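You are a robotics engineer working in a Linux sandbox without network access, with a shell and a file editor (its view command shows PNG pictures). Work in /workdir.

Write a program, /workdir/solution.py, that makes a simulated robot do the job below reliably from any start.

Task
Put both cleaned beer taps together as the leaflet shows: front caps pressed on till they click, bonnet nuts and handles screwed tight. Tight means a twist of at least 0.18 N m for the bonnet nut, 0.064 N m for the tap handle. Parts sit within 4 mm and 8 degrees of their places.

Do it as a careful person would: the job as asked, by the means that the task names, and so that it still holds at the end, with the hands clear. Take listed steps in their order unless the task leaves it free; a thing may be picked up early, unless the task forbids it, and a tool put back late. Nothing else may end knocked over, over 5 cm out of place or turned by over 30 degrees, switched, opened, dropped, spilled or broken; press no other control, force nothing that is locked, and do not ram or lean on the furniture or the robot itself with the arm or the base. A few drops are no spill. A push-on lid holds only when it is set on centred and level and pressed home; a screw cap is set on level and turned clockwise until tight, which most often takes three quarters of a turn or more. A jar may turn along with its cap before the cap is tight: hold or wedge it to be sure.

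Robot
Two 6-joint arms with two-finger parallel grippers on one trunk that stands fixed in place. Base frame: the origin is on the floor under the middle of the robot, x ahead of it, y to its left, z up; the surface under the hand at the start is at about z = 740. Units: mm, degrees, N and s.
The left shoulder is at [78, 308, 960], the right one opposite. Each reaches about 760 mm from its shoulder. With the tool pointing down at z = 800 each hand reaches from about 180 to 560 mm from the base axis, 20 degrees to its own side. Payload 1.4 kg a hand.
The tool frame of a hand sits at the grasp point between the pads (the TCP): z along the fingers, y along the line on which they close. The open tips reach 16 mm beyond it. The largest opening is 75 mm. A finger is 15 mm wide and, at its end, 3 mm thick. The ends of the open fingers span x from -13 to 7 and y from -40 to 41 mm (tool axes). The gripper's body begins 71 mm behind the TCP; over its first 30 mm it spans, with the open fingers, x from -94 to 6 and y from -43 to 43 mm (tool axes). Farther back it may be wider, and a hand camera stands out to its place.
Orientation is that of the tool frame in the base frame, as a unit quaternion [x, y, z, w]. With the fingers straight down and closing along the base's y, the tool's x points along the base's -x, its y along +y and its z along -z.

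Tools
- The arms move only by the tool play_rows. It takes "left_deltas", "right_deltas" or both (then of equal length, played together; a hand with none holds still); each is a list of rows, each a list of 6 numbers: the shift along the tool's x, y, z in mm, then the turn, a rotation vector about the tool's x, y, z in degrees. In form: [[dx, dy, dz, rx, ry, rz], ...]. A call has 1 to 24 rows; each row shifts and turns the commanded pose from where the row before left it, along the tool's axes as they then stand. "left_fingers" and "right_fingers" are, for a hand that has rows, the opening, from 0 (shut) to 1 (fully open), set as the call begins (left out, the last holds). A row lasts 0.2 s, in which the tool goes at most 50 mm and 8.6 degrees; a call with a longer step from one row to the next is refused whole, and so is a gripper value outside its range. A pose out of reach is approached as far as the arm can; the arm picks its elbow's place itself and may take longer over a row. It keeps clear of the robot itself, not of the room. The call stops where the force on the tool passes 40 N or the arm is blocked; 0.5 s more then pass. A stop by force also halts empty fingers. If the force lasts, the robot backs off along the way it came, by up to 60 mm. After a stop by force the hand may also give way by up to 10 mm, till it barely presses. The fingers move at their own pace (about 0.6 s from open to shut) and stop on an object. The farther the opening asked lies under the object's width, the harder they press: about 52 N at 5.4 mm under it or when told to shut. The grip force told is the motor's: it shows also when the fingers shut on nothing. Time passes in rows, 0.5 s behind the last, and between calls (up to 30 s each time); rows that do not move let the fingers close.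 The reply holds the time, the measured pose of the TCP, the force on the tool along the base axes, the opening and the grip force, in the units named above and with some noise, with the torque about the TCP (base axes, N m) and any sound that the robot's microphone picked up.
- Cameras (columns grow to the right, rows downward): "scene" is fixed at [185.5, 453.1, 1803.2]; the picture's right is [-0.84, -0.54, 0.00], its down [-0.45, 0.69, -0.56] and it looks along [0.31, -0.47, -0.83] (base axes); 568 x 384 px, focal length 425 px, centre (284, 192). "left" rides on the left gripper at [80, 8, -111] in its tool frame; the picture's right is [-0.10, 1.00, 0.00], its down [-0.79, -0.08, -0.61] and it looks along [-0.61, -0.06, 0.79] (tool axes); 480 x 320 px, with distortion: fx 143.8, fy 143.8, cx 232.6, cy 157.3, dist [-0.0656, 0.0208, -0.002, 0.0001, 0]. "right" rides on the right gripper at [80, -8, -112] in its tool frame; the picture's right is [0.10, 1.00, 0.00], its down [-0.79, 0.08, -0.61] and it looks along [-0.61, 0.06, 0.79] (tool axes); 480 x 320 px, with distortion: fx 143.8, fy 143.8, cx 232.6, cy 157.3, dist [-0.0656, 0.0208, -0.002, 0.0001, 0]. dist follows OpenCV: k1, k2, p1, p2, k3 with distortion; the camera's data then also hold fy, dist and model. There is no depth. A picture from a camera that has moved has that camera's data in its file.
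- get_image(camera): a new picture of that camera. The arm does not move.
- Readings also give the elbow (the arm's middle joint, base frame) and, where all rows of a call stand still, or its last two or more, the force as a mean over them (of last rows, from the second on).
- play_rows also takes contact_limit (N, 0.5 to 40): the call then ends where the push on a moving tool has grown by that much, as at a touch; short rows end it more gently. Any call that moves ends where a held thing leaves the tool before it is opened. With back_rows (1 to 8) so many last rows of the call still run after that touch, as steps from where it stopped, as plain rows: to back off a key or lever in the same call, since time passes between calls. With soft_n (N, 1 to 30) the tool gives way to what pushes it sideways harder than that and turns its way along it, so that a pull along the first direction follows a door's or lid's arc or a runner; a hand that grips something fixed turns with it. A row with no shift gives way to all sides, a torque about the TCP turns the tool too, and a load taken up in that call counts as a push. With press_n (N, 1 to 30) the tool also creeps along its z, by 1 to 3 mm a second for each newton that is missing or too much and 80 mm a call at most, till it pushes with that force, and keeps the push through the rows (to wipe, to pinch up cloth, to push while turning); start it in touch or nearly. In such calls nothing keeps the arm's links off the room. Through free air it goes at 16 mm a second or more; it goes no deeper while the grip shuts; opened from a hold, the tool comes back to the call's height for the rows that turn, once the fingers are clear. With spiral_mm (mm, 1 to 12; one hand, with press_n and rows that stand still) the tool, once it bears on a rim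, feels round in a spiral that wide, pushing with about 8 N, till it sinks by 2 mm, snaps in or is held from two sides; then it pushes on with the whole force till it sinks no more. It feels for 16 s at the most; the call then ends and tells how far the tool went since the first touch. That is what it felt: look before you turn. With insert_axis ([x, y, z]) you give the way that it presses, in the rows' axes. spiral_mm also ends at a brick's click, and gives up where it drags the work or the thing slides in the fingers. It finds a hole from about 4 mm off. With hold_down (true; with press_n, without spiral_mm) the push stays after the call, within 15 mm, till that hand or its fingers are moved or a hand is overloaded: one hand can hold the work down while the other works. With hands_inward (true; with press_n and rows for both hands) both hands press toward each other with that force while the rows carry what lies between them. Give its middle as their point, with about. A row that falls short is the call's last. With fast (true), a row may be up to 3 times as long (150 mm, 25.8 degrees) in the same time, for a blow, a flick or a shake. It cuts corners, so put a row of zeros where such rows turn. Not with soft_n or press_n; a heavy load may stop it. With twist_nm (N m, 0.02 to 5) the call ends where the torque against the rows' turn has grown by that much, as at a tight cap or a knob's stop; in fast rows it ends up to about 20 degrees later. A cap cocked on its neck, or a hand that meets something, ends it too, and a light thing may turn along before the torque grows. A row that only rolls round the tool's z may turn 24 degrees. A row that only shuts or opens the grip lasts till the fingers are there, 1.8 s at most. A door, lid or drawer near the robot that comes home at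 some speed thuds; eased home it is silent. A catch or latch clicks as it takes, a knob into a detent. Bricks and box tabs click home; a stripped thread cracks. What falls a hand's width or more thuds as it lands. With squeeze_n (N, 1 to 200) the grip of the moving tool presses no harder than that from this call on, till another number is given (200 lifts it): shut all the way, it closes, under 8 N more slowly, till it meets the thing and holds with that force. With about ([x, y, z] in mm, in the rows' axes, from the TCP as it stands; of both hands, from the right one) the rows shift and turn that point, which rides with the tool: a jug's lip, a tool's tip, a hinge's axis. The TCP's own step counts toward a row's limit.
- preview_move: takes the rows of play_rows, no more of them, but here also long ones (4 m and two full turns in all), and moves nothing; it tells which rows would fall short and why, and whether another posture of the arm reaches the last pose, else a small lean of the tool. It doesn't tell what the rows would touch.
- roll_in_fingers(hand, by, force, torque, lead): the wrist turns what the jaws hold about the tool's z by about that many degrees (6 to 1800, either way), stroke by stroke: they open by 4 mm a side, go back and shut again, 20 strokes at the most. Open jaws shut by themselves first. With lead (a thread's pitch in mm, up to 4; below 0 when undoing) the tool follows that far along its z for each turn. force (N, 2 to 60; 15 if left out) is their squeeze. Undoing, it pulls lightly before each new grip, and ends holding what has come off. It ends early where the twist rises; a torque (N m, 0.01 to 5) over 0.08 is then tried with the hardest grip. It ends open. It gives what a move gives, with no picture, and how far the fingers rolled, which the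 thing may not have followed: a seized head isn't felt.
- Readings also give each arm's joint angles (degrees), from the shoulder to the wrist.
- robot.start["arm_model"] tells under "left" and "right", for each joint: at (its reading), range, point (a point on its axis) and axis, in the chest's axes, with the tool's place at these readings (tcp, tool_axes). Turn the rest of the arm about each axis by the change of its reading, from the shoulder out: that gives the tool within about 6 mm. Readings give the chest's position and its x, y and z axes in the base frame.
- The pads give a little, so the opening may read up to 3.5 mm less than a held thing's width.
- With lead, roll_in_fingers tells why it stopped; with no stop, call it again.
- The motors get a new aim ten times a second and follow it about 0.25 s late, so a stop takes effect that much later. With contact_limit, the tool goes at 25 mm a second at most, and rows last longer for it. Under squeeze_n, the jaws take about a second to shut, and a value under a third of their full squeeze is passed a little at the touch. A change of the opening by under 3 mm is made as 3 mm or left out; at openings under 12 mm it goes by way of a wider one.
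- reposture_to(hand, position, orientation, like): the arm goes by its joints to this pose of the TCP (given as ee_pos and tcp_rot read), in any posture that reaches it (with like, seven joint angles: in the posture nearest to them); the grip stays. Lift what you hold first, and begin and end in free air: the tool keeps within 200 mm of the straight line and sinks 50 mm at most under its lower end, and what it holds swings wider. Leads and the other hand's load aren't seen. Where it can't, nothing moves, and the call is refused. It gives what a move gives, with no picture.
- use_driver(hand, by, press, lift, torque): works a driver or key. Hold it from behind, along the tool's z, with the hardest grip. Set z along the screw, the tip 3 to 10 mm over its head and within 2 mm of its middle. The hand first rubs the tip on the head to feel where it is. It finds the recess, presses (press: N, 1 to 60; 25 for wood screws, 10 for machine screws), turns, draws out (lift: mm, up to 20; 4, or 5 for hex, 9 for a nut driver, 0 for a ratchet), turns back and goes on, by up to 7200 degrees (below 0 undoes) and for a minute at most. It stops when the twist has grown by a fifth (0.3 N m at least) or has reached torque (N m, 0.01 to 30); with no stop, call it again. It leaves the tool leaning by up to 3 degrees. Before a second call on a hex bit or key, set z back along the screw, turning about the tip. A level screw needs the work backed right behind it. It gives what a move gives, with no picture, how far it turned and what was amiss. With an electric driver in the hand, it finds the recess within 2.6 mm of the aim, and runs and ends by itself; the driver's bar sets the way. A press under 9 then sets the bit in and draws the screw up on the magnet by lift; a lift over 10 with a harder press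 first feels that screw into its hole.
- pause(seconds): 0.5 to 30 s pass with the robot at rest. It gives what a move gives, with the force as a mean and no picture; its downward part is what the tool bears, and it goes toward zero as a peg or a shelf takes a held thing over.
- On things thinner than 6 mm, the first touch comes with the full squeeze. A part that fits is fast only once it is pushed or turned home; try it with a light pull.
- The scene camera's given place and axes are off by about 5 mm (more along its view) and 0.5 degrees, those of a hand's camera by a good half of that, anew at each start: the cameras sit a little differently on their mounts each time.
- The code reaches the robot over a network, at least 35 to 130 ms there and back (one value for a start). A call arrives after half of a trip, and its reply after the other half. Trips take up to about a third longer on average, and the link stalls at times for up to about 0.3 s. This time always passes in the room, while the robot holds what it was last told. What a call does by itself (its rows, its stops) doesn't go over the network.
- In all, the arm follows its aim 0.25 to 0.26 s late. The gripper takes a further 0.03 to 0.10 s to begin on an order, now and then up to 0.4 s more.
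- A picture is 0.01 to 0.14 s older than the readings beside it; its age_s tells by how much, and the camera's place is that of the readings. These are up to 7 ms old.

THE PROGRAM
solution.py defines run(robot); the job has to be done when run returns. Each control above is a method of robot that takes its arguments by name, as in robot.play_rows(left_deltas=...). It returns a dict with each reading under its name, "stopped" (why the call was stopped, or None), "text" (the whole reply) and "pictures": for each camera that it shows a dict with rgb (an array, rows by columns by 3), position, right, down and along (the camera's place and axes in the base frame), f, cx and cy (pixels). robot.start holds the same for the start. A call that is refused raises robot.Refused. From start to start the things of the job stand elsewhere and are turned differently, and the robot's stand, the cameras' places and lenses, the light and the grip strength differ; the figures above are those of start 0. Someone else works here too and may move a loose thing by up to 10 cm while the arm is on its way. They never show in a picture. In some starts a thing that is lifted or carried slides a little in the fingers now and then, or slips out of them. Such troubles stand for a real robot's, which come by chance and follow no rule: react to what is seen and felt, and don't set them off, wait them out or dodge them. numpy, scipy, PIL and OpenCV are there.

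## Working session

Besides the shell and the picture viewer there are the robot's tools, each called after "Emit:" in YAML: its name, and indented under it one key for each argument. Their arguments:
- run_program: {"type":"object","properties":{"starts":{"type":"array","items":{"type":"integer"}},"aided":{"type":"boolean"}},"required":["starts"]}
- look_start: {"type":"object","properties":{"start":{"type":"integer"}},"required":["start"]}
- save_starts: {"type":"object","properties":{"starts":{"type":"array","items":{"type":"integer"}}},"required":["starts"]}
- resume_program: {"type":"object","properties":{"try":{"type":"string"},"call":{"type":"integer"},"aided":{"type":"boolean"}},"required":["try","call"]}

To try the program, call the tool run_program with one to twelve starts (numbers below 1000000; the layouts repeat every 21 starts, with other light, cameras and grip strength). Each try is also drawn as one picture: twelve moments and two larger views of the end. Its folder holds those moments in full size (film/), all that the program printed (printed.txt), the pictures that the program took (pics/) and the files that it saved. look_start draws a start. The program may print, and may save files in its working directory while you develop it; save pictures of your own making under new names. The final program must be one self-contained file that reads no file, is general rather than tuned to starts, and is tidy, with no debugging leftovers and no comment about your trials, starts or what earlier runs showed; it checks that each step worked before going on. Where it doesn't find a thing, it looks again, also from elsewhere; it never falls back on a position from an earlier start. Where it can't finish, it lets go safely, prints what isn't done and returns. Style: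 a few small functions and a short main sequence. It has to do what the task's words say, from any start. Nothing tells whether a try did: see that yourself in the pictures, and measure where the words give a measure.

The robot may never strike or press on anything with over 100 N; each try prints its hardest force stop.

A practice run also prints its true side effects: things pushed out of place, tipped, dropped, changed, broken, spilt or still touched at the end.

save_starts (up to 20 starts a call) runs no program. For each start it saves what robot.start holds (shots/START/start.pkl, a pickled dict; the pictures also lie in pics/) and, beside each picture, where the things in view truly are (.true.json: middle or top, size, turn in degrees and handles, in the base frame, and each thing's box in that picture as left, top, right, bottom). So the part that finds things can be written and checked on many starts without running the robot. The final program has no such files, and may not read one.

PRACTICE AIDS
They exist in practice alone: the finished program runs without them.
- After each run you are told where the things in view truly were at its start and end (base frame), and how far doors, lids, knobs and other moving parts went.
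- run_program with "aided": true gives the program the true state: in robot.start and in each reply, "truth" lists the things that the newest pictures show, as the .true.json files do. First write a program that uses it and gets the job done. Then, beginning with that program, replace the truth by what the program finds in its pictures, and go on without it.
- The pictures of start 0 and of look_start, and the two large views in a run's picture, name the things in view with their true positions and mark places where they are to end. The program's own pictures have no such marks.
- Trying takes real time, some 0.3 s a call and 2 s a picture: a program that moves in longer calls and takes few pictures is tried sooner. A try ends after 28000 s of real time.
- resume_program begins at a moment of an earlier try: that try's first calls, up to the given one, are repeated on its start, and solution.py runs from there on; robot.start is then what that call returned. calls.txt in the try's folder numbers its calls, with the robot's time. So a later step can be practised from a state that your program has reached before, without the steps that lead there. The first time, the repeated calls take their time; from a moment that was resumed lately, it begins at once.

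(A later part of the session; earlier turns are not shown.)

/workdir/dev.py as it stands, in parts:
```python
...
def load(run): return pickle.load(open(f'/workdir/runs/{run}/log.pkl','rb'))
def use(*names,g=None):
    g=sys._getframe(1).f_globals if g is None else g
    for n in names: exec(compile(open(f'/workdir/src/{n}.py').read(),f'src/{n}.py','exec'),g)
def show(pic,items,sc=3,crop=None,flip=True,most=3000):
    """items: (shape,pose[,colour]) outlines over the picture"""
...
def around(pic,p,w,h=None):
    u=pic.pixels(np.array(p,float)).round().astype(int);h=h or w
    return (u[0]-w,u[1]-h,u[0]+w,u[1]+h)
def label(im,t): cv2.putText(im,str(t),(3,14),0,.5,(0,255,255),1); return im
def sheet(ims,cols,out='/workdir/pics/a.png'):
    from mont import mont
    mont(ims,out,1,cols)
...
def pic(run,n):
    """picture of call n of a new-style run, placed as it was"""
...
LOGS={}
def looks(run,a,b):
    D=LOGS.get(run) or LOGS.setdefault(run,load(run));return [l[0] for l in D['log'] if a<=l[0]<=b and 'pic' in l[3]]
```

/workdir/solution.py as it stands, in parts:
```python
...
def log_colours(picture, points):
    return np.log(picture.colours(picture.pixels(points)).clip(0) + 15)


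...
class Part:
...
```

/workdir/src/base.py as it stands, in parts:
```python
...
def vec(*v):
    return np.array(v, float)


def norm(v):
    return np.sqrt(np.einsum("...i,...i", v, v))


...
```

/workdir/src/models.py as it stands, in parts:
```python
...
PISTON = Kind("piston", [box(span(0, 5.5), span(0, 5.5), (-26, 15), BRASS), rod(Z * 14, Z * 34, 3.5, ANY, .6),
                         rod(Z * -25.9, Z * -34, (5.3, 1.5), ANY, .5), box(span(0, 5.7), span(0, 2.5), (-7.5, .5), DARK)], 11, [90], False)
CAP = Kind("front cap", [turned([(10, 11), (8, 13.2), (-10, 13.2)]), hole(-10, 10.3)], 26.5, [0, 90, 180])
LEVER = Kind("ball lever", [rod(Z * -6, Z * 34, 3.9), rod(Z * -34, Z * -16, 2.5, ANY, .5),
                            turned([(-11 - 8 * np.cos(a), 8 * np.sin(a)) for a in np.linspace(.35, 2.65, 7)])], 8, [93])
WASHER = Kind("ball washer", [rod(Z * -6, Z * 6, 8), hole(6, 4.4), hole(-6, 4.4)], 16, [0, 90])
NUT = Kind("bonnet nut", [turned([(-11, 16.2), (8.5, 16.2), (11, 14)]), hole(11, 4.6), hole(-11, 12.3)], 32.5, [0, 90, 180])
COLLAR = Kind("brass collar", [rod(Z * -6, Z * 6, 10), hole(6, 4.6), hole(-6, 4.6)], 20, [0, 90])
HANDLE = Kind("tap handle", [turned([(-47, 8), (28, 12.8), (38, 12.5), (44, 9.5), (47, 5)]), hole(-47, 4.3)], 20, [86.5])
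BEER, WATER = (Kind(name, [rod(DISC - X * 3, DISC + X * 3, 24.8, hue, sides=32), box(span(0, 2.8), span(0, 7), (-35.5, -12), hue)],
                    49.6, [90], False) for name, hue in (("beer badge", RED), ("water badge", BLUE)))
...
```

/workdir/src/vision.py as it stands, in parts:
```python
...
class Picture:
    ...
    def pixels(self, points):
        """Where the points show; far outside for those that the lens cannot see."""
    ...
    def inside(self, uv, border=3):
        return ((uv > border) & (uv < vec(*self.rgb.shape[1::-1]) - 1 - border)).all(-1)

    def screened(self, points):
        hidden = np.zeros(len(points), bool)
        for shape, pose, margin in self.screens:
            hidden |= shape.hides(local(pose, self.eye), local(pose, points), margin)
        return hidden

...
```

View /workdir/pics/a.png

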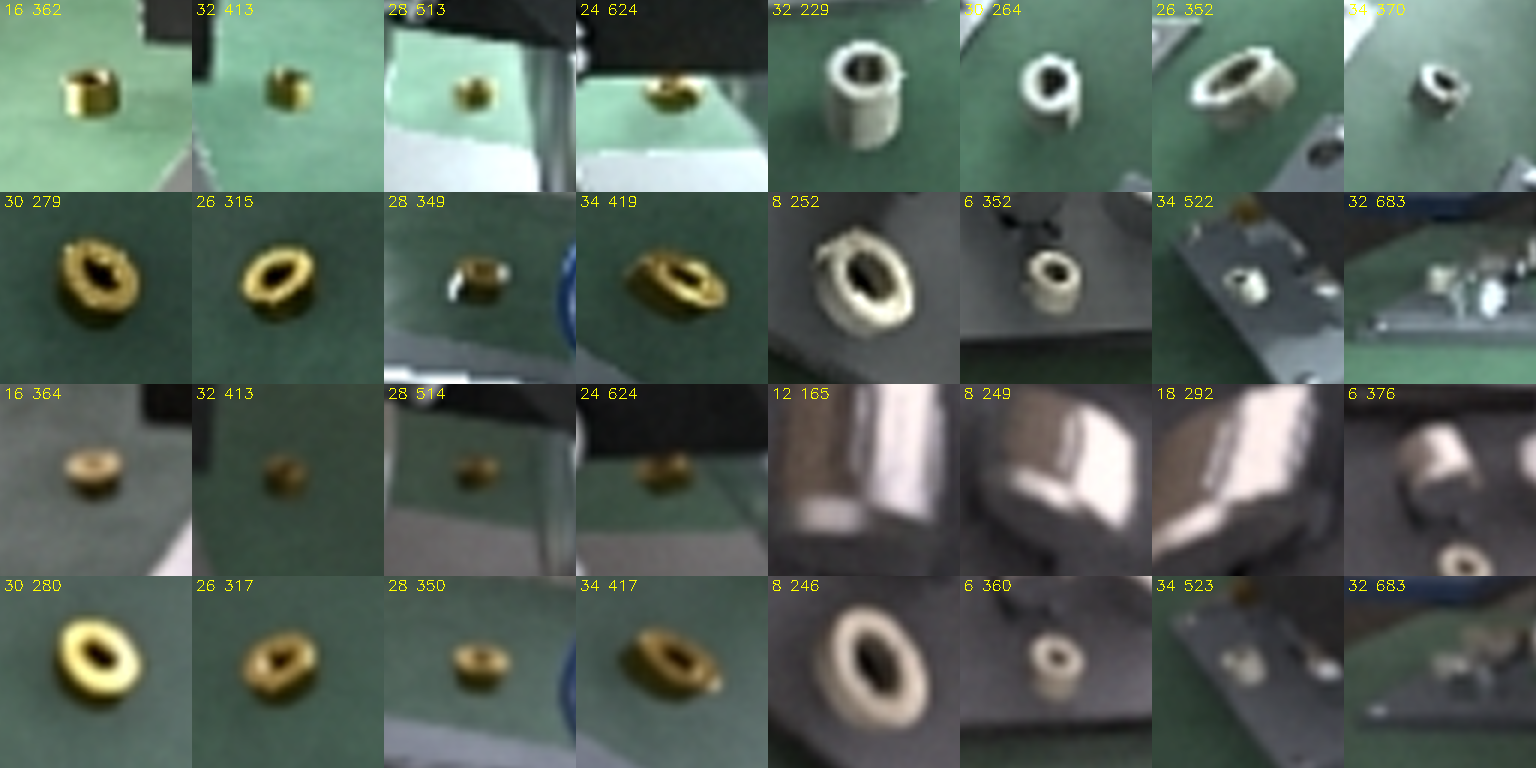

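```bash
cd /workdir && export OMP_NUM_THREADS=1 OPENBLAS_NUM_THREADS=1; cat > t87.py <<'E'
from dev import *
use('base','vision','models','arm','move','find')
KINDS = {'front cap': CAP, 'ball washer': WASHER, 'bonnet nut': NUT, 'brass collar': COLLAR}
R=collections.defaultdict(list)
for d in sorted(sum([glob.glob(f'runs/{a}_*') for a in ('030','033','034','035')],[])):
    run=d[5:];D=load(run);end=int(next(l for l in open(d+'/dev.txt') if ' survey ' in l).split()[0]);P=[pic(run,n) for n in looks(run,0,end)];T={}
    for p in P:
        p.screens=p.screens[:2]
        for t in p.truth or []:
            if t['name'] in KINDS: T[t['name'],tuple(np.round(t['centre'],-1))]=(KINDS[t['name']],t['centre']-D['O'])
    for k,c in T.values():
        Q=[p for p in P if p.inside(p.pixels(c),8) and not p.screened(c[None]+Z*5)[0]]
        Q=sorted(Q,key=lambda p:norm(p.eye-c))[:4]
        if not Q: continue
        pts=c+WASHER.corners*.75
        y=np.concatenate([log_colours(p,pts)@vec(1,0,-1) for p in Q])
        ref=np.mean([np.median(np.log(p.rgb[::8,::8]+15)@vec(1,0,-1)) for p in Q])
        tray=np.array([(x,s*y,10) for x in range(-160,50,20) for y in range(215,390,20) for s in (1,-1)],float)
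        w=np.concatenate([(log_colours(p,tray)@vec(1,0,-1))[p.inside(p.pixels(tray))] for p in Q])
        R[k.name].append((np.median(y),np.percentile(y,75),np.median(y)-ref,np.median(y)-np.median(w),run[4:],c.round()))
    LOGS.clear()
for k,v in R.items():
    a=np.array([x[:4] for x in v]);print(k,len(a));print(np.percentile(a,[0,2,10,50,90,98,100],axis=0).T)
pickle.dump(R,open('t87.pkl','wb'))
E
time python3 t87.py
```

```text
brass collar 92
[[ 0.01  0.4   0.52  0.85  0.95  1.03  1.06]
 [ 0.6   0.66  0.8   1.    1.16  1.24  1.25]
 [-0.02  0.33  0.5   0.81  0.89  0.94  0.96]
 [ 0.    0.35  0.55  0.85  0.93  0.96  0.97]]
ball washer 92
[[-0.01  0.01  0.08  0.16  0.22  0.24  0.32]
 [ 0.03  0.04  0.11  0.2   0.27  0.33  0.48]
 [ 0.03  0.04  0.06  0.11  0.14  0.17  0.22]
 [ 0.06  0.07  0.1   0.15  0.18  0.19  0.23]]
front cap 92
[[-0.09 -0.05  0.    0.07  0.12  0.16  0.26]
 [-0.07  0.    0.03  0.12  0.17  0.21  0.3 ]
 [-0.06 -0.04 -0.02  0.01  0.06  0.1   0.15]
 [-0.01 -0.01  0.01  0.06  0.12  0.15  0.19]]
bonnet nut 92
[[-0.1  -0.05 -0.01  0.02  0.1   0.14  0.16]
 [-0.03 -0.01  0.01  0.07  0.16  0.21  0.24]
 [-0.08 -0.08 -0.05 -0.01  0.03  0.08  0.1 ]
 [-0.06 -0.05 -0.02  0.03  0.09  0.12  0.14]]
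real	0m12.858s
user	0m11.726s
sys	0m0.516s
```

```bash
cd /workdir && grep -h "   ! " runs/03[0345]_*/dev.txt | sed 's/^[0-9]* [0-9]*s *//' | sed 's/[0-9.]\+/N/g' | sort | uniq -c | sort -rn | cut -c1-200 | head -20; grep -B3 -A3 -i "left the\|leaves\|slip" runs/03[0345]_*/dev.txt | cut -c5-200 | head -90
```

```text
   1352 ! play_rows None stops so far: N, the hardest at N N
    220 ! reposture_to None stops so far: N, the hardest at N N
     44 ! play_rows None heard: snap
     10 ! play_rows None the left forearm leant on something, up to N N
      9 ! play_rows None heard: thud
      7 ! play_rows stopped in row N (right hand): the force on the tool passed its limit at N N (the readings are from after the stop); the commanded pose is now the measured one stops so far: N, the
      6 ! play_rows stopped in row N (right hand): the held thing left the tool; the commanded pose is now the measured one stopped in row N (right hand): the held thing left the tool; the commanded p
      5 ! play_rows None heard: snap stops so far: N, the hardest at N N
      4 ! play_rows None heard: pop
      2 ! play_rows stopped in row N (left hand): the force on the tool passed its limit at N N (the readings are from after the stop); the commanded pose is now the measured one stops so far: N, the 
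      2 ! play_rows None heard: pop stops so far: N, the hardest at N N
      1 ! reposture_to None heard: snap
      1 ! reposture_to None heard: pop
      1 ! play_rows stopped in row N (left hand): the held thing left the tool; the commanded pose is now the measured one stopped in row N (left hand): the held thing left the tool; the commanded pos
      1 ! play_rows stopped in row N (left hand): the force on the tool passed its limit at N N (the readings are from after the stop); the commanded pose is now the measured one heard: snap stops so 
      1 ! play_rows None heard: thud, thud
      1 ! play_rows None heard: thud stops so far: N, the hardest at N N
/030_start111/dev.txt-1696 2620s   inspect tap handle sure [12.0 -269.3 22.0] [-0.67 -0.74 0.05] 0.67 T[12 -269 21]y48t87
/030_start111/dev.txt-1696 2620s   plan 11.5 right w18 y49p37r1
/030_start111/dev.txt-1705 2629s   grasp 16.9 [34.0 -242.2 21.4]
/030_start111/dev.txt:1707 2631s    ! play_rows stopped in row 7 (right hand): the held thing left the tool; the commanded pose is now the measured one stopped in row 7 (right hand): the held thin
/030_start111/dev.txt:1708 2632s TROUBLE stopped in row 7 (right hand): the held thing left the tool; the commanded pose is now the measured one 0.64 [0.2 -0.9 -0.3]
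/030_start111/dev.txt-1745 2699s survey badge[11 260 49]0.66 badge[12 -340 48]0.65 handle[14 -262 22]0.66
/030_start111/dev.txt-1753 2718s   inspect tap handle sure [14.2 -262.1 21.9] [-0.63 -0.77 0.05] 0.67 T[14 -262 21]y-22t87
/030_start111/dev.txt-1753 2718s   plan 11.1 right w18 y51p42r0

/030_start120/dev.txt-1042 1584s   plan 6.4 right w20 y-15p27r-4
/030_start120/dev.txt-1051 1595s   grasp 18.6 [64.0 -390.8 13.6]
/030_start120/dev.txt-1053 1597s   picked [63.4 -390.9 11.1] T[62 -391 38]y125t41 Gerr [-0.9 0.0 0.2 -0.3 -0.4 0.1]
/030_start120/dev.txt:1055 1605s    ! play_rows stopped in row 22 (right hand): the held thing left the tool; the commanded pose is now the measured one stopped in row 22 (right hand): the held th
/030_start120/dev.txt:1056 1606s TROUBLE stopped in row 22 (right hand): the held thing left the tool; the commanded pose is now the measured one 0.63 [-0.1 -0.2 0.3]
/030_start120/dev.txt-1092 1672s survey badge[12 260 48]0.71 badge[13 -340 48]0.71 handle[7 -278 23]0.72 collar[-156 -53 6]0.61
/030_start120/dev.txt-1099 1690s   inspect brass collar sure [-155.1 -52.9 6.5] [-0.01 -0.01 1.00] 0.57 T[-156 -53 6]y179t0
/030_start120/dev.txt-1099 1690s   plan 4.5 right w20 y40p40r0

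/030_start124/dev.txt-877 1399s   inspect bonnet nut sure [-18.2 -372.4 21.5] [-0.01 -0.01 1.00] 0.48 T[-18 -373 21]y-100t0
/030_start124/dev.txt-877 1399s   plan 3.7 right w32.5 y-9p41r0
/030_start124/dev.txt-888 1413s   grasp 31.9 [-19.7 -372.4 24.3]
/030_start124/dev.txt:891 1416s    ! play_rows stopped in row 7 (right hand): the held thing left the tool; the commanded pose is now the measured one stopped in row 7 (right hand): the held thing
/030_start124/dev.txt:892 1417s TROUBLE stopped in row 7 (right hand): the held thing left the tool; the commanded pose is now the measured one 0.64 [-0.6 0.5 0.1]
/030_start124/dev.txt-928 1484s survey badge[12 -340 48]0.71 badge[12 260 48]0.70 handle[33 -271 22]0.72 nut[-19 -367 22]0.64 collar[-189 -113 6]0.62
/030_start124/dev.txt-934 1513s   inspect bonnet nut sure [-18.9 -366.2 21.9] [-0.02 -0.00 1.00] 0.46 T[-19 -367 21]y-89t0
/030_start124/dev.txt-934 1513s   plan 3.7 right w32.5 y-10p41r0

/034_start168/dev.txt-134 239s   plan 4.2 left w8 y-20p50r0
/034_start168/dev.txt-149 258s   grasp 6.5 [-59.8 358.7 68.7]
/034_start168/dev.txt-152 261s   picked [-59.4 359.9 47.0] T[-61 359 70]y-98t1 Gerr [-0.1 0.0 -0.2 0.0 2.0 -0.0]
/034_start168/dev.txt:153 264s    ! play_rows stopped in row 5 (left hand): the held thing left the tool; the commanded pose is now the measured one stopped in row 5 (left hand): the held thing le
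/034_start168/dev.txt:154 264s TROUBLE stopped in row 5 (left hand): the held thing left the tool; the commanded pose is now the measured one 0.57 [0.1 0.1 0.2]
/034_start168/dev.txt-188 322s survey handle[12 360 58]0.68 badge[12 260 49]0.61 badge[12 -340 48]0.63 piston[-130 -240 28]0.51 lever[-59 -240 47]0.54 handle[29 -219 22]0.68 nut[-56 -356 22]0.58 c
/034_start168/dev.txt-188 322s   inspect ball lever sure [158.8 -192.1 7.4] [-0.31 -0.94 0.15] 0.54 T[-60 -240 48]y-90t0
/034_start168/dev.txt-188 322s   plan inf None

/034_start168/dev.txt-664 1093s   plan 4.1 right w11 y5p42r4
/034_start168/dev.txt-675 1108s   grasp 9.9 [-140.3 -239.4 28.1]
/034_start168/dev.txt-677 1110s   picked [-129.6 -239.7 28.0] T[-128 -240 57]y-91t3 Gerr [-0.5 0.0 0.6 0.0 -0.4 0.0]
/034_start168/dev.txt:678 1113s    ! play_rows stopped in row 9 (right hand): the held thing left the tool; the commanded pose is now the measured one stopped in row 9 (right hand): the held thing
/034_start168/dev.txt:679 1114s TROUBLE stopped in row 9 (right hand): the held thing left the tool; the commanded pose is now the measured one 0.63 [0.2 -0.1 0.0]
/034_start168/dev.txt-715 1177s survey badge[12 260 48]0.62 badge[12 -340 48]0.65 handle[28 -219 23]0.70 nut[-56 -356 22]0.59 collar[-139 -427 5]0.65 cap[-76 -295 23]0.53 piston[-194 -73 7]0.46 wa
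/034_start168/dev.txt-721 1215s   inspect piston sure [-194.2 -72.7 7.2] [-0.97 -0.23 0.02] 0.56 T[-194 -73 5]y-6t90
/034_start168/dev.txt-721 1215s   plan 36.6 left w11 y11p34r2F

/034_start170/dev.txt-802 1311s    OFF [-1.0 0.2 2.9] tilt 3 0.57
/034_start170/dev.txt-811 1322s    OFF [-0.5 0.1 3.0] tilt 3 0.60
/034_start170/dev.txt-811 1322s   aim [-0.9 -0.3 0.1 -0.3 0.1 -0.0] 0.60 [-0.8 -58.1 142.6] T[2 -57 142]y-42t3 y19p70r-1
/034_start170/dev.txt:813 1327s    ! play_rows stopped in row 21 (right hand): the held thing left the tool; the commanded pose is now the measured one stopped in row 21 (right hand): the held thi
/034_start170/dev.txt:814 1328s TROUBLE stopped in row 21 (right hand): the held thing left the tool; the commanded pose is now the measured one 0.56 [-0.4 1.1 -0.3]
/034_start170/dev.txt-853 1399s survey handle[12 -240 58]0.76 badge[12 260 48]0.62 badge[12 -340 48]0.63 nut[-69 -314 23]0.57 washer[-7 -488 6]0.70 collar[107 -440 6]0.58 lever[172 -301 10]0.45
/034_start170/dev.txt-853 1399s   inspect ball lever sure [171.9 -300.5 10.3] [0.10 0.99 0.12] 0.45 T[2 -60 138]y1t10
/034_start170/dev.txt-853 1399s   plan inf None

/034_start172/dev.txt-1157 1961s #14 put_on right ball washer
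/034_start172/dev.txt-1166 1986s   inspect ball washer sure [66.3 -168.1 5.1] [0.01 -0.01 1.00] 0.68 T[66 -171 6]y29t0
/034_start172/dev.txt-1166 1986s   plan 6.8 right w16 y80p45r0
/034_start172/dev.txt:1168 1990s    ! play_rows stopped in row 6 (right hand): the held thing left the tool; the commanded pose is now the measured one stopped in row 6 (right hand): the held thin
/034_start172/dev.txt:1169 1991s TROUBLE stopped in row 6 (right hand): the held thing left the tool; the commanded pose is now the measured one 0.47 [0.1 -0.2 0.3]
/034_start172/dev.txt-1174 2001s   inspect ball washer sure [66.3 -168.6 5.3] [0.01 -0.02 1.00] 0.64 T[66 -171 6]y29t0
/034_start172/dev.txt-1174 2001s   plan 7.6 right w16 y81p46r1
/034_start172/dev.txt-1207 2051s TROUBLE the fingers missed the part 0.67 [-0.0 0.1 0.1]
```

```bash
cd /workdir && grep -B2 "leant\|passed its limit" runs/03[0345]_*/dev.txt | grep -v "stops so far: [0-9]*, the hardest at [0-9.]* N$" | cut -c6-210 | head -70; grep "leant\|passed its limit" runs/03[0345]_*/dev.txt | cut -c6-175
```

```text
030_start109/dev.txt-731 1165s   grasp 25.4 [-152.7 -330.4 20.9]
030_start109/dev.txt-734 1168s   picked [-153.1 -330.4 19.8] T[-155 -328 41]y12t179 Gerr [0.4 0.1 -0.6 -0.2 -0.3 -0.2]
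030_start109/dev.txt:735 1178s    ! play_rows None the left forearm leant on something, up to 12 N

030_start111/dev.txt-657 1033s   inspect tap handle sure [-131.9 -68.2 12.4] [0.73 0.68 0.05] 0.59 T[-132 -69 11]y-36t87
030_start111/dev.txt-657 1033s   plan 7.8 left w20 y-129p27r-4F
030_start111/dev.txt:667 1053s    ! play_rows None the left forearm leant on something, up to 5 N
030_start111/dev.txt:669 1055s    ! play_rows None the left forearm leant on something, up to 4 N
030_start111/dev.txt:671 1058s    ! play_rows None the left forearm leant on something, up to 6 N
030_start111/dev.txt:675 1062s    ! play_rows None the left forearm leant on something, up to 5 N
030_start111/dev.txt:677 1064s    ! play_rows None the left forearm leant on something, up to 8 N
030_start111/dev.txt:679 1066s    ! play_rows None the left forearm leant on something, up to 4 N
030_start111/dev.txt:680 1067s    ! play_rows None the left forearm leant on something, up to 4 N
030_start111/dev.txt:682 1069s    ! play_rows None the left forearm leant on something, up to 5 N
030_start111/dev.txt:684 1072s    ! play_rows None the left forearm leant on something, up to 4 N

034_start152/dev.txt-138 238s    ! play_rows None heard: pop
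034_start152/dev.txt-141 241s   grasp 25.6 [-33.5 57.9 102.2]
034_start152/dev.txt:144 246s    ! play_rows stopped in row 4 (left hand): the force on the tool passed its limit at 40 N (the readings are from after the stop); the commanded pose is now the measured one 
034_start152/dev.txt:145 247s TROUBLE stopped in row 4 (left hand): the force on the tool passed its limit at 40 N (the readings are from after the stop); the commanded pose is now the measured one 0.57 [-

034_start169/dev.txt-734 1158s   aim [-0.9 -0.9 0.7 0.1 -0.2 -0.6] 0.58 [-43.4 -58.8 102.9] T[-44 -59 102]y-91t85 y-1p31r0
034_start169/dev.txt-736 1169s   in [0.7 -0.6 -0.0]
034_start169/dev.txt:743 1180s    ! play_rows stopped in row 5 (right hand): the force on the tool passed its limit at 40 N (the readings are from after the stop); the commanded pose is now the measured on
034_start169/dev.txt:744 1181s TROUBLE stopped in row 5 (right hand): the force on the tool passed its limit at 40 N (the readings are from after the stop); the commanded pose is now the measured one 0.58 

034_start169/dev.txt:781 1241s    ! play_rows stopped in row 3 (right hand): the force on the tool passed its limit at 42 N (the readings are from after the stop); the commanded pose is now the measured on
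034_start169/dev.txt:782 1242s TROUBLE stopped in row 3 (right hand): the force on the tool passed its limit at 42 N (the readings are from after the stop); the commanded pose is now the measured one 0.58 

034_start169/dev.txt:804 1277s    ! play_rows stopped in row 4 (right hand): the force on the tool passed its limit at 41 N (the readings are from after the stop); the commanded pose is now the measured on
034_start169/dev.txt:805 1277s TROUBLE stopped in row 4 (right hand): the force on the tool passed its limit at 41 N (the readings are from after the stop); the commanded pose is now the measured one 0.56 

034_start169/dev.txt:826 1311s    ! play_rows stopped in row 3 (right hand): the force on the tool passed its limit at 41 N (the readings are from after the stop); the commanded pose is now the measured on
034_start169/dev.txt:827 1312s TROUBLE stopped in row 3 (right hand): the force on the tool passed its limit at 41 N (the readings are from after the stop); the commanded pose is now the measured one 0.59 

034_start169/dev.txt:849 1346s    ! play_rows stopped in row 3 (right hand): the force on the tool passed its limit at 42 N (the readings are from after the stop); the commanded pose is now the measured on
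034_start169/dev.txt:850 1347s TROUBLE stopped in row 3 (right hand): the force on the tool passed its limit at 42 N (the readings are from after the stop); the commanded pose is now the measured one 0.57 

034_start169/dev.txt:874 1383s    ! play_rows stopped in row 3 (right hand): the force on the tool passed its limit at 42 N (the readings are from after the stop); the commanded pose is now the measured on
034_start169/dev.txt:875 1384s TROUBLE stopped in row 3 (right hand): the force on the tool passed its limit at 42 N (the readings are from after the stop); the commanded pose is now the measured one 0.54 

034_start169/dev.txt:899 1421s    ! play_rows stopped in row 3 (right hand): the force on the tool passed its limit at 41 N (the readings are from after the stop); the commanded pose is now the measured on
034_start169/dev.txt:900 1422s TROUBLE stopped in row 3 (right hand): the force on the tool passed its limit at 41 N (the readings are from after the stop); the commanded pose is now the measured one 0.55 

034_start169/dev.txt-903 1424s    out from [-31.9 -58.6 100.5]
034_start169/dev.txt:904 1426s NOT DONE stopped in row 3 (right hand): the force on the tool passed its limit at 41 N (the readings are from after the stop); the commanded pose is now the measured one

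034_start193/dev.txt-201 350s   aim [-0.9 0.1 0.0 0.2 0.6 -0.2] 0.51 [-43.3 58.1 102.3] T[-45 57 102]y-90t86 y0p35r0
034_start193/dev.txt-203 361s   in [1.5 0.1 -0.5]
034_start193/dev.txt:208 369s    ! play_rows stopped in row 5 (left hand): the force on the tool passed its limit at 40 N (the readings are from after the stop); the commanded pose is now the measured one 
034_start193/dev.txt:209 370s TROUBLE stopped in row 5 (left hand): the force on the tool passed its limit at 40 N (the readings are from after the stop); the commanded pose is now the measured one 0.51 [-

034_start193/dev.txt-584 932s   aim [-0.6 0.6 -0.6 0.3 0.5 -0.1] 0.81 [-8.1 61.5 213.5] T[-9 61 213]y163t8 y-20p73r-0
034_start193/dev.txt:586 941s    ! play_rows stopped in row 15 (left hand): the force on the tool passed its limit at 40 N (the readings are from after the stop); the commanded pose is now the measured one
034_start193/dev.txt:587 942s TROUBLE stopped in row 15 (left hand): the force on the tool passed its limit at 40 N (the readings are from after the stop); the commanded pose is now the measured one 0.81 [
030_start109/dev.txt:735 1178s    ! play_rows None the left forearm leant on something, up to 12 N
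030_start111/dev.txt:667 1053s    ! play_rows None the left forearm leant on something, up to 5 N
030_start111/dev.txt:669 1055s    ! play_rows None the left forearm leant on something, up to 4 N
030_start111/dev.txt:671 1058s    ! play_rows None the left forearm leant on something, up to 6 N
030_start111/dev.txt:675 1062s    ! play_rows None the left forearm leant on something, up to 5 N
030_start111/dev.txt:677 1064s    ! play_rows None the left forearm leant on something, up to 8 N
030_start111/dev.txt:679 1066s    ! play_rows None the left forearm leant on something, up to 4 N
030_start111/dev.txt:680 1067s    ! play_rows None the left forearm leant on something, up to 4 N
030_start111/dev.txt:682 1069s    ! play_rows None the left forearm leant on something, up to 5 N
030_start111/dev.txt:684 1072s    ! play_rows None the left forearm leant on something, up to 4 N
034_start152/dev.txt:144 246s    ! play_rows stopped in row 4 (left hand): the force on the tool passed its limit at 40 N (the readings are from after the stop); the comm
034_start152/dev.txt:145 247s TROUBLE stopped in row 4 (left hand): the force on the tool passed its limit at 40 N (the readings are from after the stop); the commanded p
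034_start169/dev.txt:743 1180s    ! play_rows stopped in row 5 (right hand): the force on the tool passed its limit at 40 N (the readings are from after the stop); the co
034_start169/dev.txt:744 1181s TROUBLE stopped in row 5 (right hand): the force on the tool passed its limit at 40 N (the readings are from after the stop); the commanded
034_start169/dev.txt:781 1241s    ! play_rows stopped in row 3 (right hand): the force on the tool passed its limit at 42 N (the readings are from after the stop); the co
034_start169/dev.txt:782 1242s TROUBLE stopped in row 3 (right hand): the force on the tool passed its limit at 42 N (the readings are from after the stop); the commanded
034_start169/dev.txt:804 1277s    ! play_rows stopped in row 4 (right hand): the force on the tool passed its limit at 41 N (the readings are from after the stop); the co
034_start169/dev.txt:805 1277s TROUBLE stopped in row 4 (right hand): the force on the tool passed its limit at 41 N (the readings are from after the stop); the commanded
034_start169/dev.txt:826 1311s    ! play_rows stopped in row 3 (right hand): the force on the tool passed its limit at 41 N (the readings are from after the stop); the co
034_start169/dev.txt:827 1312s TROUBLE stopped in row 3 (right hand): the force on the tool passed its limit at 41 N (the readings are from after the stop); the commanded
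034_start169/dev.txt:849 1346s    ! play_rows stopped in row 3 (right hand): the force on the tool passed its limit at 42 N (the readings are from after the stop); the co
034_start169/dev.txt:850 1347s TROUBLE stopped in row 3 (right hand): the force on the tool passed its limit at 42 N (the readings are from after the stop); the commanded
034_start169/dev.txt:874 1383s    ! play_rows stopped in row 3 (right hand): the force on the tool passed its limit at 42 N (the readings are from after the stop); the co
034_start169/dev.txt:875 1384s TROUBLE stopped in row 3 (right hand): the force on the tool passed its limit at 42 N (the readings are from after the stop); the commanded
034_start169/dev.txt:899 1421s    ! play_rows stopped in row 3 (right hand): the force on the tool passed its limit at 41 N (the readings are from after the stop); the co
034_start169/dev.txt:900 1422s TROUBLE stopped in row 3 (right hand): the force on the tool passed its limit at 41 N (the readings are from after the stop); the commanded
034_start169/dev.txt:904 1426s NOT DONE stopped in row 3 (right hand): the force on the tool passed its limit at 41 N (the readings are from after the stop); the commande
034_start193/dev.txt:208 369s    ! play_rows stopped in row 5 (left hand): the force on the tool passed its limit at 40 N (the readings are from after the stop); the comm
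034_start193/dev.txt:209 370s TROUBLE stopped in row 5 (left hand): the force on the tool passed its limit at 40 N (the readings are from after the stop); the commanded p
034_start193/dev.txt:586 941s    ! play_rows stopped in row 15 (left hand): the force on the tool passed its limit at 40 N (the readings are from after the stop); the com
034_start193/dev.txt:587 942s TROUBLE stopped in row 15 (left hand): the force on the tool passed its limit at 40 N (the readings are from after the stop); the commanded 
```

```bash
cd /workdir && for s in 152 154 157 159 161 164 168 169 170 171 172 193; do echo "== $s"; awk '/DROP/{f=1} f&&/ #[0-9]/{f=0} f' runs/034_start$s/dev.txt | grep -v "   ! \|OFF\|injected" | sed 's/survey.*\(\(lever\|piston\|badge\)\[[^]]*\][0-9.]*\)$/survey .. \1/' | cut -c1-130 | awk '{k=$3; c[k]++; if(k!="aim"||c[k]<4) print}' | head -22; done | head -170
```

```text
== 152
711 1135s DROP right ball lever [-68.2 -181.6 128.2]
748 1197s survey .. lever[159 -232 13]0.47
748 1197s   inspect ball lever sure [159.3 -232.5 13.4] [0.07 1.00 -0.05] 0.47 T[-67 -180 10]y-141t79
748 1197s   plan inf None
748 1197s TROUBLE no way to take the ball lever 0.16 [0.1 -1.2 -0.4]
750 1224s   inspect ball lever sure [159.3 -232.5 13.4] [0.07 1.00 -0.05] 0.47 T[-67 -180 10]y-141t79
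750 1224s   plan inf None
750 1224s TROUBLE no way to take the ball lever 0.16 [0.1 -1.2 -0.4]
752 1229s   inspect ball lever sure [159.3 -232.5 13.4] [0.07 1.00 -0.05] 0.47 T[-67 -180 10]y-141t79
752 1229s   plan inf None
752 1229s TROUBLE no way to take the ball lever 0.16 [0.1 -1.2 -0.4]
754 1235s   inspect ball lever sure [159.3 -232.5 13.4] [0.07 1.00 -0.05] 0.47 T[-67 -180 10]y-141t79
754 1235s   plan inf None
754 1235s TROUBLE no way to take the ball lever 0.16 [0.1 -1.2 -0.4]
756 1240s   inspect ball lever sure [159.3 -232.5 13.4] [0.07 1.00 -0.05] 0.47 T[-67 -180 10]y-141t79
756 1240s   plan inf None
756 1240s TROUBLE no way to take the ball lever 0.16 [0.1 -1.2 -0.4]
758 1245s   inspect ball lever sure [159.3 -232.5 13.4] [0.07 1.00 -0.05] 0.47 T[-67 -180 10]y-141t79
758 1245s   plan inf None
758 1245s TROUBLE no way to take the ball lever 0.16 [0.1 -1.2 -0.4]
760 1251s NOT DONE no way to take the ball lever
762 1257s END
== 154
== 157
699 1175s DROP right piston [-134.6 -157.1 98.3]
736 1241s survey handle[12 -240 57]0.77 badge[12 -340 48]0.68 badge[12 260 48]0.64 lever[-60 -240 48]0.52 nut[-78 -312 22]0.58 was
742 1267s   inspect piston sure [-121.0 -183.8 12.1] [0.12 0.96 -0.25] 0.58 T[-121 -184 12]y-90t91
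742 1267s   plan 51.5 right w68 y-22p44r-15 DETOUR [-160 0 6][-0.7 -0.7 0.0]
756 1293s   grasp 67.0 [-121.9 -183.9 20.5]
758 1295s   picked [-121.0 -184.0 12.1] T[-122 -186 41]y-91t91 Gerr [-0.7 0.0 0.6 0.0 0.5 -0.0]
768 1317s   put down y-45p28r-0F [-160 0 6] [-0.7 -0.7 0.0]
777 1340s   inspect piston sure [-158.5 2.4 6.1] [-0.72 -0.70 0.02] 0.55 T[-160 1 5]y-46t0
777 1340s   plan 6.0 right w11 y40p39r-3
791 1364s   grasp 9.6 [-166.9 -4.8 12.1]
793 1366s   picked [-158.7 2.6 6.0] T[-160 3 36]y-45t3 Gerr [-0.2 0.0 0.8 0.0 -0.6 0.0]
802 1376s   aim [-0.3 -0.8 -0.2 -0.3 0.1 -0.4] 0.44 [-58.4 -58.6 99.5] T[-61 -60 99]y-90t9 y-1p49r-0
805 1390s    out from [-50.3 -57.4 99.3]
838 1429s   aim [-0.8 -0.4 -1.2 -0.3 -0.1 0.0] 0.43 [-58.9 -58.4 99.9] T[-62 -59 100]y-90t9 y-0p49r-0
842 1443s   in [-0.6 0.4 -1.1]
1532 2540s DROP right water badge [2.9 -239.4 146.2]
1571 2605s survey .. badge[13 -254 23]0.66
1577 2641s   inspect water badge sure [12.6 -253.9 22.5] [0.98 -0.14 -0.16] 0.66 T[13 -254 22]y-100t99
1577 2641s   plan 35.4 right w49.6 y-30p14r5 DETOUR [-160 0 3][-1.0 0.0 0.0]
1587 2663s   grasp 48.5 [23.9 -254.5 22.7]
1589 2666s   picked [12.8 -254.0 22.6] T[13 -254 53]y-100t98 Gerr [0.7 0.0 -0.4 -0.0 0.4 0.0]
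1598 2692s   put down y138p30r-1 [-160 0 3] [-1.0 0.0 0.0]
== 159
765 1177s DROP right ball lever [-59.4 -150.5 146.1]
803 1239s survey handle[12 -240 57]0.72 badge[12 -340 48]0.66 badge[12 260 48]0.62 nut[-69 -349 23]0.57 collar[-227 -132 7]0.59 le
809 1261s   inspect ball lever sure [-57.3 -94.6 7.1] [0.16 0.98 -0.13] 0.53 T[-58 -94 7]y165t95
809 1261s   plan 29.2 right w8 y71p28r6F DETOUR [-160 60 7][-0.7 0.7 -0.1]
821 1284s   grasp 6.6 [-54.8 -73.1 12.3]
823 1286s   picked [-57.8 -95.4 7.3] T[-52 -93 40]y166t95 Gerr [-1.4 0.0 1.0 -0.0 -0.2 0.0]
831 1302s   put down y120p33r10F [-160 60 7] [-0.7 0.7 -0.1]
840 1322s   inspect ball lever sure [-159.1 61.5 8.2] [-0.76 0.65 -0.05] 0.40 T[-160 64 7]y-143t95
840 1322s   plan 6.8 right w8 y-41p33r0F
861 1355s   grasp 6.6 [-174.3 79.2 11.5]
864 1358s   picked [-159.3 63.0 8.0] T[-159 64 37]y-143t96 Gerr [-0.4 0.0 1.8 -0.0 0.6 -0.0]
875 1374s   aim [0.2 -0.3 1.0 -0.4 0.3 -0.4] 0.50 [0.3 -58.1 143.5] T[0 -58 144]y151t3 y-0p60r0
877 1385s    out from [1.8 -58.1 137.1]
892 1402s   aim [0.6 -0.4 0.8 -0.3 0.5 -0.4] 0.50 [0.9 -58.3 143.3] T[0 -58 144]y151t4 y-0p60r0
894 1412s    out from [2.3 -58.9 136.7]
923 1445s   aim [1.2 -0.9 1.5 -0.2 0.1 -0.3] 0.52 [1.3 -58.7 144.0] T[1 -59 143]y136t4 y-15p60r0
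926 1456s    out from [2.4 -60.3 137.6]
961 1504s    out from [3.7 -58.2 137.1]
997 1555s    out from [3.3 -58.4 137.8]
1033 1606s    out from [2.0 -55.8 137.3]
1069 1658s    out from [4.5 -61.0 138.2]
1107 1715s    out from [4.1 -53.2 141.4]
== 161
672 1072s DROP right piston [-139.0 -166.6 93.4]
709 1132s survey handle[12 -240 58]0.73 badge[12 260 48]0.63 badge[12 -340 48]0.62 lever[-60 -240 47]0.45 washer[-73 -117 7]0.71 p
715 1158s   inspect piston sure [-139.2 -166.1 6.3] [-1.00 0.01 0.02] 0.60 T[-139 -167 5]y-90t0
715 1158s   plan 6.1 right w11 y5p34r4
727 1173s   grasp 9.8 [-150.3 -166.1 10.7]
729 1175s   picked [-139.5 -166.1 5.7] T[-137 -166 37]y-91t3 Gerr [-0.6 0.0 0.2 0.0 -0.4 0.0]
739 1186s   aim [-0.5 0.1 -0.8 -0.2 -0.0 -0.5] 0.52 [-58.6 -57.7 98.9] T[-58 -58 98]y-90t11 y-0p45r-0
742 1200s   in [-2.9 -0.4 -0.5]
1292 2039s DROP right water badge [2.8 -241.4 144.8]
1331 2116s survey .. badge[-85 -241 16]0.43
1337 2156s   inspect water badge sure [-93.0 -246.4 20.4] [0.82 0.07 0.57] 0.55 T[-75 -248 31]y-99t123
1337 2156s   plan 7.6 right w49.6 y128p15r10F
1350 2174s   grasp 48.4 [-83.2 -245.9 26.6]
1352 2176s   picked [-93.0 -246.4 20.4] T[-74 -248 62]y-99t123 Gerr [0.9 0.0 0.4 -0.0 -0.2 -0.0]
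1357 2183s   aim [-1.0 -0.3 1.4 -0.3 0.2 0.1] 0.39 [56.8 -111.1 168.0] T[60 -113 188]y-94t166 y19p40r17
1360 2196s   in [0.9 2.1 -1.6]
1364 2200s   check T[54 -117 161]y-91t150 0.66 [0.2 0.1 -7.1]
1366 2207s END
== 164
1050 1688s DROP right ball lever [-69.7 -174.2 130.9]
1088 1753s survey .. lever[-60 -125 7]0.44
1094 1779s   inspect ball lever sure [-60.3 -124.0 6.9] [0.02 1.00 -0.08] 0.56 T[-61 -124 7]y0t95
1094 1779s   plan 24.8 right w8 y-12p23r-22F
1107 1800s   grasp 6.4 [-60.6 -115.1 13.0]
1109 1802s   picked [-59.9 -123.6 7.1] T[-57 -124 38]y0t95 Gerr [0.1 0.0 -0.0 0.0 0.5 -0.0]
1115 1814s   aim [-0.8 0.9 1.4 -0.1 0.1 0.1] 0.59 [-0.7 -57.1 143.9] T[-2 -59 143]y-89t1 y-20p90r1
1117 1825s   in [1.1 1.1 0.5]
1121 1829s   check T[1 -58 130]y-89t0 0.69 [0.0 -0.2 -3.1]
1575 2524s DROP left beer badge [7.6 176.2 158.4]
1613 2593s survey .. badge[9 171 21]0.56
1621 2633s   inspect beer badge sure [8.8 171.5 22.0] [-0.02 0.90 0.43] 0.48 T[8 172 22]y-90t64
1621 2633s   plan inf None
1621 2633s TROUBLE no way to take the beer badge 0.42 [0.1 -0.0 -0.1]
1629 2652s   inspect beer badge sure [8.9 171.6 21.7] [-0.02 0.91 0.42] 0.47 T[8 172 22]y-90t64
1629 2652s   plan inf None
1629 2652s TROUBLE no way to take the beer badge 0.46 [0.2 -0.2 -0.3]
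1637 2670s   inspect beer badge sure [8.8 171.5 22.1] [-0.02 0.90 0.43] 0.50 T[8 172 22]y-90t64
1637 2670s   plan inf None
1637 2670s TROUBLE no way to take the beer badge 0.48 [0.0 0.1 -0.0]
1645 2689s   inspect beer badge sure [8.9 171.4 21.8] [-0.02 0.90 0.43] 0.50 T[8 172 22]y-90t64
1645 2689s   plan inf None
== 168
== 169
609 956s DROP right piston [-134.5 -153.9 97.1]
646 1020s survey handle[12 -240 58]0.75 badge[12 260 48]0.63 badge[12 -340 48]0.62 lever[-60 -240 48]0.54 piston[-134 -154 6]0.61 
652 1044s   inspect piston sure [-135.3 -154.2 6.0] [-1.00 0.01 0.02] 0.56 T[-135 -155 5]y-91t0
652 1044s   plan 6.6 right w11 y7p39r6
666 1063s   grasp 9.8 [-145.4 -155.6 11.6]
668 1065s   picked [-135.4 -155.5 5.7] T[-134 -155 36]y-92t6 Gerr [0.3 0.0 -0.2 -0.0 0.2 -0.0]
683 1081s   aim [-0.8 -0.5 -0.8 -0.5 0.2 -0.5] 0.32 [-58.9 -58.4 99.0] T[-59 -59 98]y-90t11 y-1p50r-1
686 1094s   in [-2.0 -1.1 -0.4]
== 170
729 1177s DROP right ball lever [-69.2 -181.2 130.4]
766 1244s survey .. lever[-68 -187 9]0.47
772 1269s   inspect ball lever sure [-68.7 -186.6 11.5] [-0.16 -0.96 0.25] 0.53 T[-69 -188 11]y-167t76
772 1269s   plan 11.2 right w8 y8p24r23F
786 1290s   grasp 5.2 [-71.1 -207.4 24.6]
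788 1292s   picked [-68.2 -186.6 11.7] T[-63 -188 40]y-173t77 Gerr [-1.7 0.0 0.3 0.0 -0.3 0.0]
811 1322s   aim [-0.9 -0.3 0.1 -0.3 0.1 -0.0] 0.60 [-0.8 -58.1 142.6] T[2 -57 142]y-42t3 y19p70r-1
814 1328s TROUBLE stopped in row 21 (right hand): the held thing left the tool; the commanded pose is now the measured one 0.56 [-
853 1399s survey .. lever[172 -301 10]0.45
853 1399s   inspect ball lever sure [171.9 -300.5 10.3] [0.10 0.99 0.12] 0.45 T[2 -60 138]y1t10
853 1399s   plan inf None
853 1399s TROUBLE no way to take the ball lever 0.28 [-0.6 -0.4 0.2]
855 1425s   inspect ball lever sure [171.9 -300.5 10.3] [0.10 0.99 0.12] 0.45 T[2 -60 138]y1t10
855 1425s   plan inf None
855 1425s TROUBLE no way to take the ball lever 0.28 [-0.6 -0.4 0.2]
857 1431s   inspect ball lever sure [171.9 -300.5 10.3] [0.10 0.99 0.12] 0.45 T[2 -60 138]y1t10
857 1431s   plan inf None
857 1431s TROUBLE no way to take the ball lever 0.28 [-0.6 -0.4 0.2]
859 1436s   inspect ball lever sure [171.9 -300.5 10.3] [0.10 0.99 0.12] 0.45 T[2 -60 138]y1t10
859 1436s   plan inf None
859 1436s TROUBLE no way to take the ball lever 0.28 [-0.6 -0.4 0.2]
861 1442s   inspect ball lever sure [171.9 -300.5 10.3] [0.10 0.99 0.12] 0.45 T[2 -60 138]y1t10
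== 171
787 1240s DROP right piston [-141.4 -179.1 92.4]
824 1300s survey handle[12 -240 58]0.73 badge[12 -340 48]0.65 badge[12 260 48]0.62 lever[-60 -240 47]0.51 piston[-140 -175 6]0.61 
830 1324s   inspect piston sure [-140.1 -174.5 5.5] [-1.00 0.10 -0.01] 0.60 T[-141 -175 5]y-95t0
830 1324s   plan 7.0 right w11 y0p41r5
841 1338s   grasp 9.7 [-150.5 -174.1 13.2]
843 1340s   picked [-140.0 -174.6 5.6] T[-139 -174 36]y-96t3 Gerr [-0.2 0.0 1.0 0.0 0.2 -0.0]
858 1357s   aim [-1.4 -0.1 -0.7 -0.1 0.1 0.0] 0.36 [-59.5 -58.1 99.1] T[-60 -59 99]y-90t10 y-0p50r-0
861 1370s   in [-1.9 0.2 -0.5]
== 172
615 1020s DROP right piston [-137.5 -169.4 95.2]
652 1082s survey badge[12 260 48]0.68 badge[13 -340 48]0.62 lever[-60 -240 48]0.52 handle[-7 -278 24]0.68 nut[-30 -368 22]0.56 pis
658 1123s   inspect piston sure [-138.4 -168.4 6.0] [-1.00 -0.01 0.02] 0.55 T[-139 -169 5]y-90t0
658 1123s   plan 6.5 right w11 y7p39r5
662 1130s TROUBLE the piston is not where it was 0.20 [0.0 -0.1 0.0]
673 1144s   inspect piston sure [-138.3 -168.5 6.0] [-1.00 -0.00 0.02] 0.54 T[-139 -169 5]y-90t0
673 1144s   plan 7.3 right w11 y6p44r5
684 1159s   grasp 9.9 [-148.8 -168.5 12.3]
687 1162s   picked [-138.4 -169.0 5.6] T[-137 -168 37]y-89t6 Gerr [0.1 0.0 0.7 0.0 0.1 0.0]
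702 1179s   aim [-1.5 -0.6 -0.4 -0.2 0.1 -0.2] 0.37 [-59.6 -58.6 99.4] T[-60 -59 99]y-90t10 y-0p55r-0
704 1190s    out from [-53.8 -59.5 97.9]
738 1229s   aim [-1.2 -0.5 -1.8 -0.5 0.1 -0.1] 0.34 [-59.3 -58.5 99.4] T[-59 -58 99]y-90t10 y-0p55r-1
742 1243s   in [-1.0 -0.2 -0.1]
900 1534s DROP right ball lever [-66.4 -170.6 135.0]
938 1598s survey badge[12 260 48]0.65 badge[12 -340 48]0.63 handle[-5 -278 21]0.62 nut[-31 -368 22]0.59 washer[66 -171 6]0.60 leve
```

```bash
cd /workdir && export OMP_NUM_THREADS=1 OPENBLAS_NUM_THREADS=1; sed -n '/DROP right ball/,+14p' runs/034_start172/dev.txt | cut -c1-140; grep -n "T\[.*lever\|survey" runs/034_start168/dev.txt | cut -c1-60 | head; cat > t88.py <<'E'
from dev import *
use('base','vision','models','arm','move','find')
KINDS = {'valve piston': PISTON, 'front cap': CAP, 'ball lever': LEVER, 'ball washer': WASHER, 'bonnet nut': NUT, 'brass collar': COLLAR, 'tap handle': HANDLE, 'beer badge': BEER, 'water badge': WATER}
def surveys(run): return [int(l.split()[0]) for l in open(f'runs/{run}/dev.txt') if ' survey ' in l]
def sv(run,end):
    D=load(run);P=[pic(run,n) for n in looks(run,end-36,end)];T={}
    P=[p for p in P if len(p.at)!=1 or True][-14:]
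    for p in P:
        for t in p.truth or []:
            if t['name'] in KINDS: T[t['name'],tuple(np.round(t['centre'],-1))]=(KINDS[t['name']],t['centre']-D['O'],t)
    return P,[Part(k,T_) for k,T_,at in P[-1].parts if not at],list(T.values())
if __name__=='__main__':
  ims=[]
  for run,end,ph in (('034_start152',748,(159,-232,13)),('034_start168',188,(159,-192,7)),('034_start170',853,(172,-301,10))):
    P,known,T=sv(run,end);print(run,len(P),[(c.round(),t['yaw'],t.get('tilt')) for k,c,t in T if k is LEVER])
    c=[c for k,c,t in T if k is LEVER and abs(c[2]-130)>3 and abs(c[2]-48)>2]
    for pt in [vec(*ph)]+c[:1]:
      Q=sorted([p for p in P if p.inside(p.pixels(pt),8) and not p.screened(pt[None]+Z*5)[0]],key=lambda p:norm(p.eye-pt))[:3]
      ims+=[label(show(p,[],3,around(p,pt,42)),f'{p.n} {norm(p.eye-pt):.0f}') for p in Q]+[np.zeros((252,252,3),np.uint8)]*(3-len(Q))
  sheet(ims,6)
E
python3 t88.py
```

```text
900 1534s DROP right ball lever [-66.4 -170.6 135.0]
901 1535s    ! play_rows None heard: thud
902 1537s TROUBLE injected 0.65 [-0.2 0.2 0.3]
938 1598s survey badge[12 260 48]0.65 badge[12 -340 48]0.63 handle[-5 -278 21]0.62 nut[-31 -368 22]0.59 washer[66 -171 6]0.60 lever[-64 -185
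944 1622s   inspect ball lever sure [-66.2 -184.4 10.4] [0.12 -0.99 0.11] 0.50 T[-67 -185 11]y-47t77
944 1622s   plan 15.3 right w8 y62p5r3F
962 1647s   grasp 6.1 [-68.3 -205.2 23.0]
965 1650s   picked [-66.5 -184.8 10.5] T[-69 -184 41]y-59t78 Gerr [-1.8 0.0 3.3 0.0 -0.8 -0.0]
971 1662s    OFF [1.0 -0.5 -0.3] tilt 6 0.67
980 1672s    OFF [1.2 -1.3 0.6] tilt 6 0.60
989 1682s    OFF [1.0 -1.3 0.6] tilt 6 0.62
997 1692s   aim [-1.5 0.3 -0.4 0.1 0.2 0.5] 0.62 [-1.4 -57.7 142.1] T[-1 -58 141]y11t6 y0p79r-0
1000 1704s    out from [0.5 -57.1 137.5]
1013 1718s   aim [-0.6 0.8 0.2 0.6 0.3 -0.2] 0.65 [-0.4 -57.6 142.7] T[-1 -59 142]y11t4 y-1p79r-0
1015 1729s    out from [0.8 -57.3 137.8]
1:34 54s survey badge[12 -340 48]0.66 badge[13 260 48]0.63 h
27:188 322s survey handle[12 360 58]0.68 badge[12 260 49]0.6
86:715 1177s survey badge[12 260 48]0.62 badge[12 -340 48]0.
034_start152 14 [(array([ -67., -180.,   10.]), -141.0, 79)]
034_start168 14 [(array([-98., 325.,  17.]), -85.0, 95), (array([ -60., -240.,   48.]), -90.0, 0)]
034_start170 14 [(array([  0.,  58., 130.]), -90.0, 0), (array([  2., -60., 138.]), 1.0, 10)]
```

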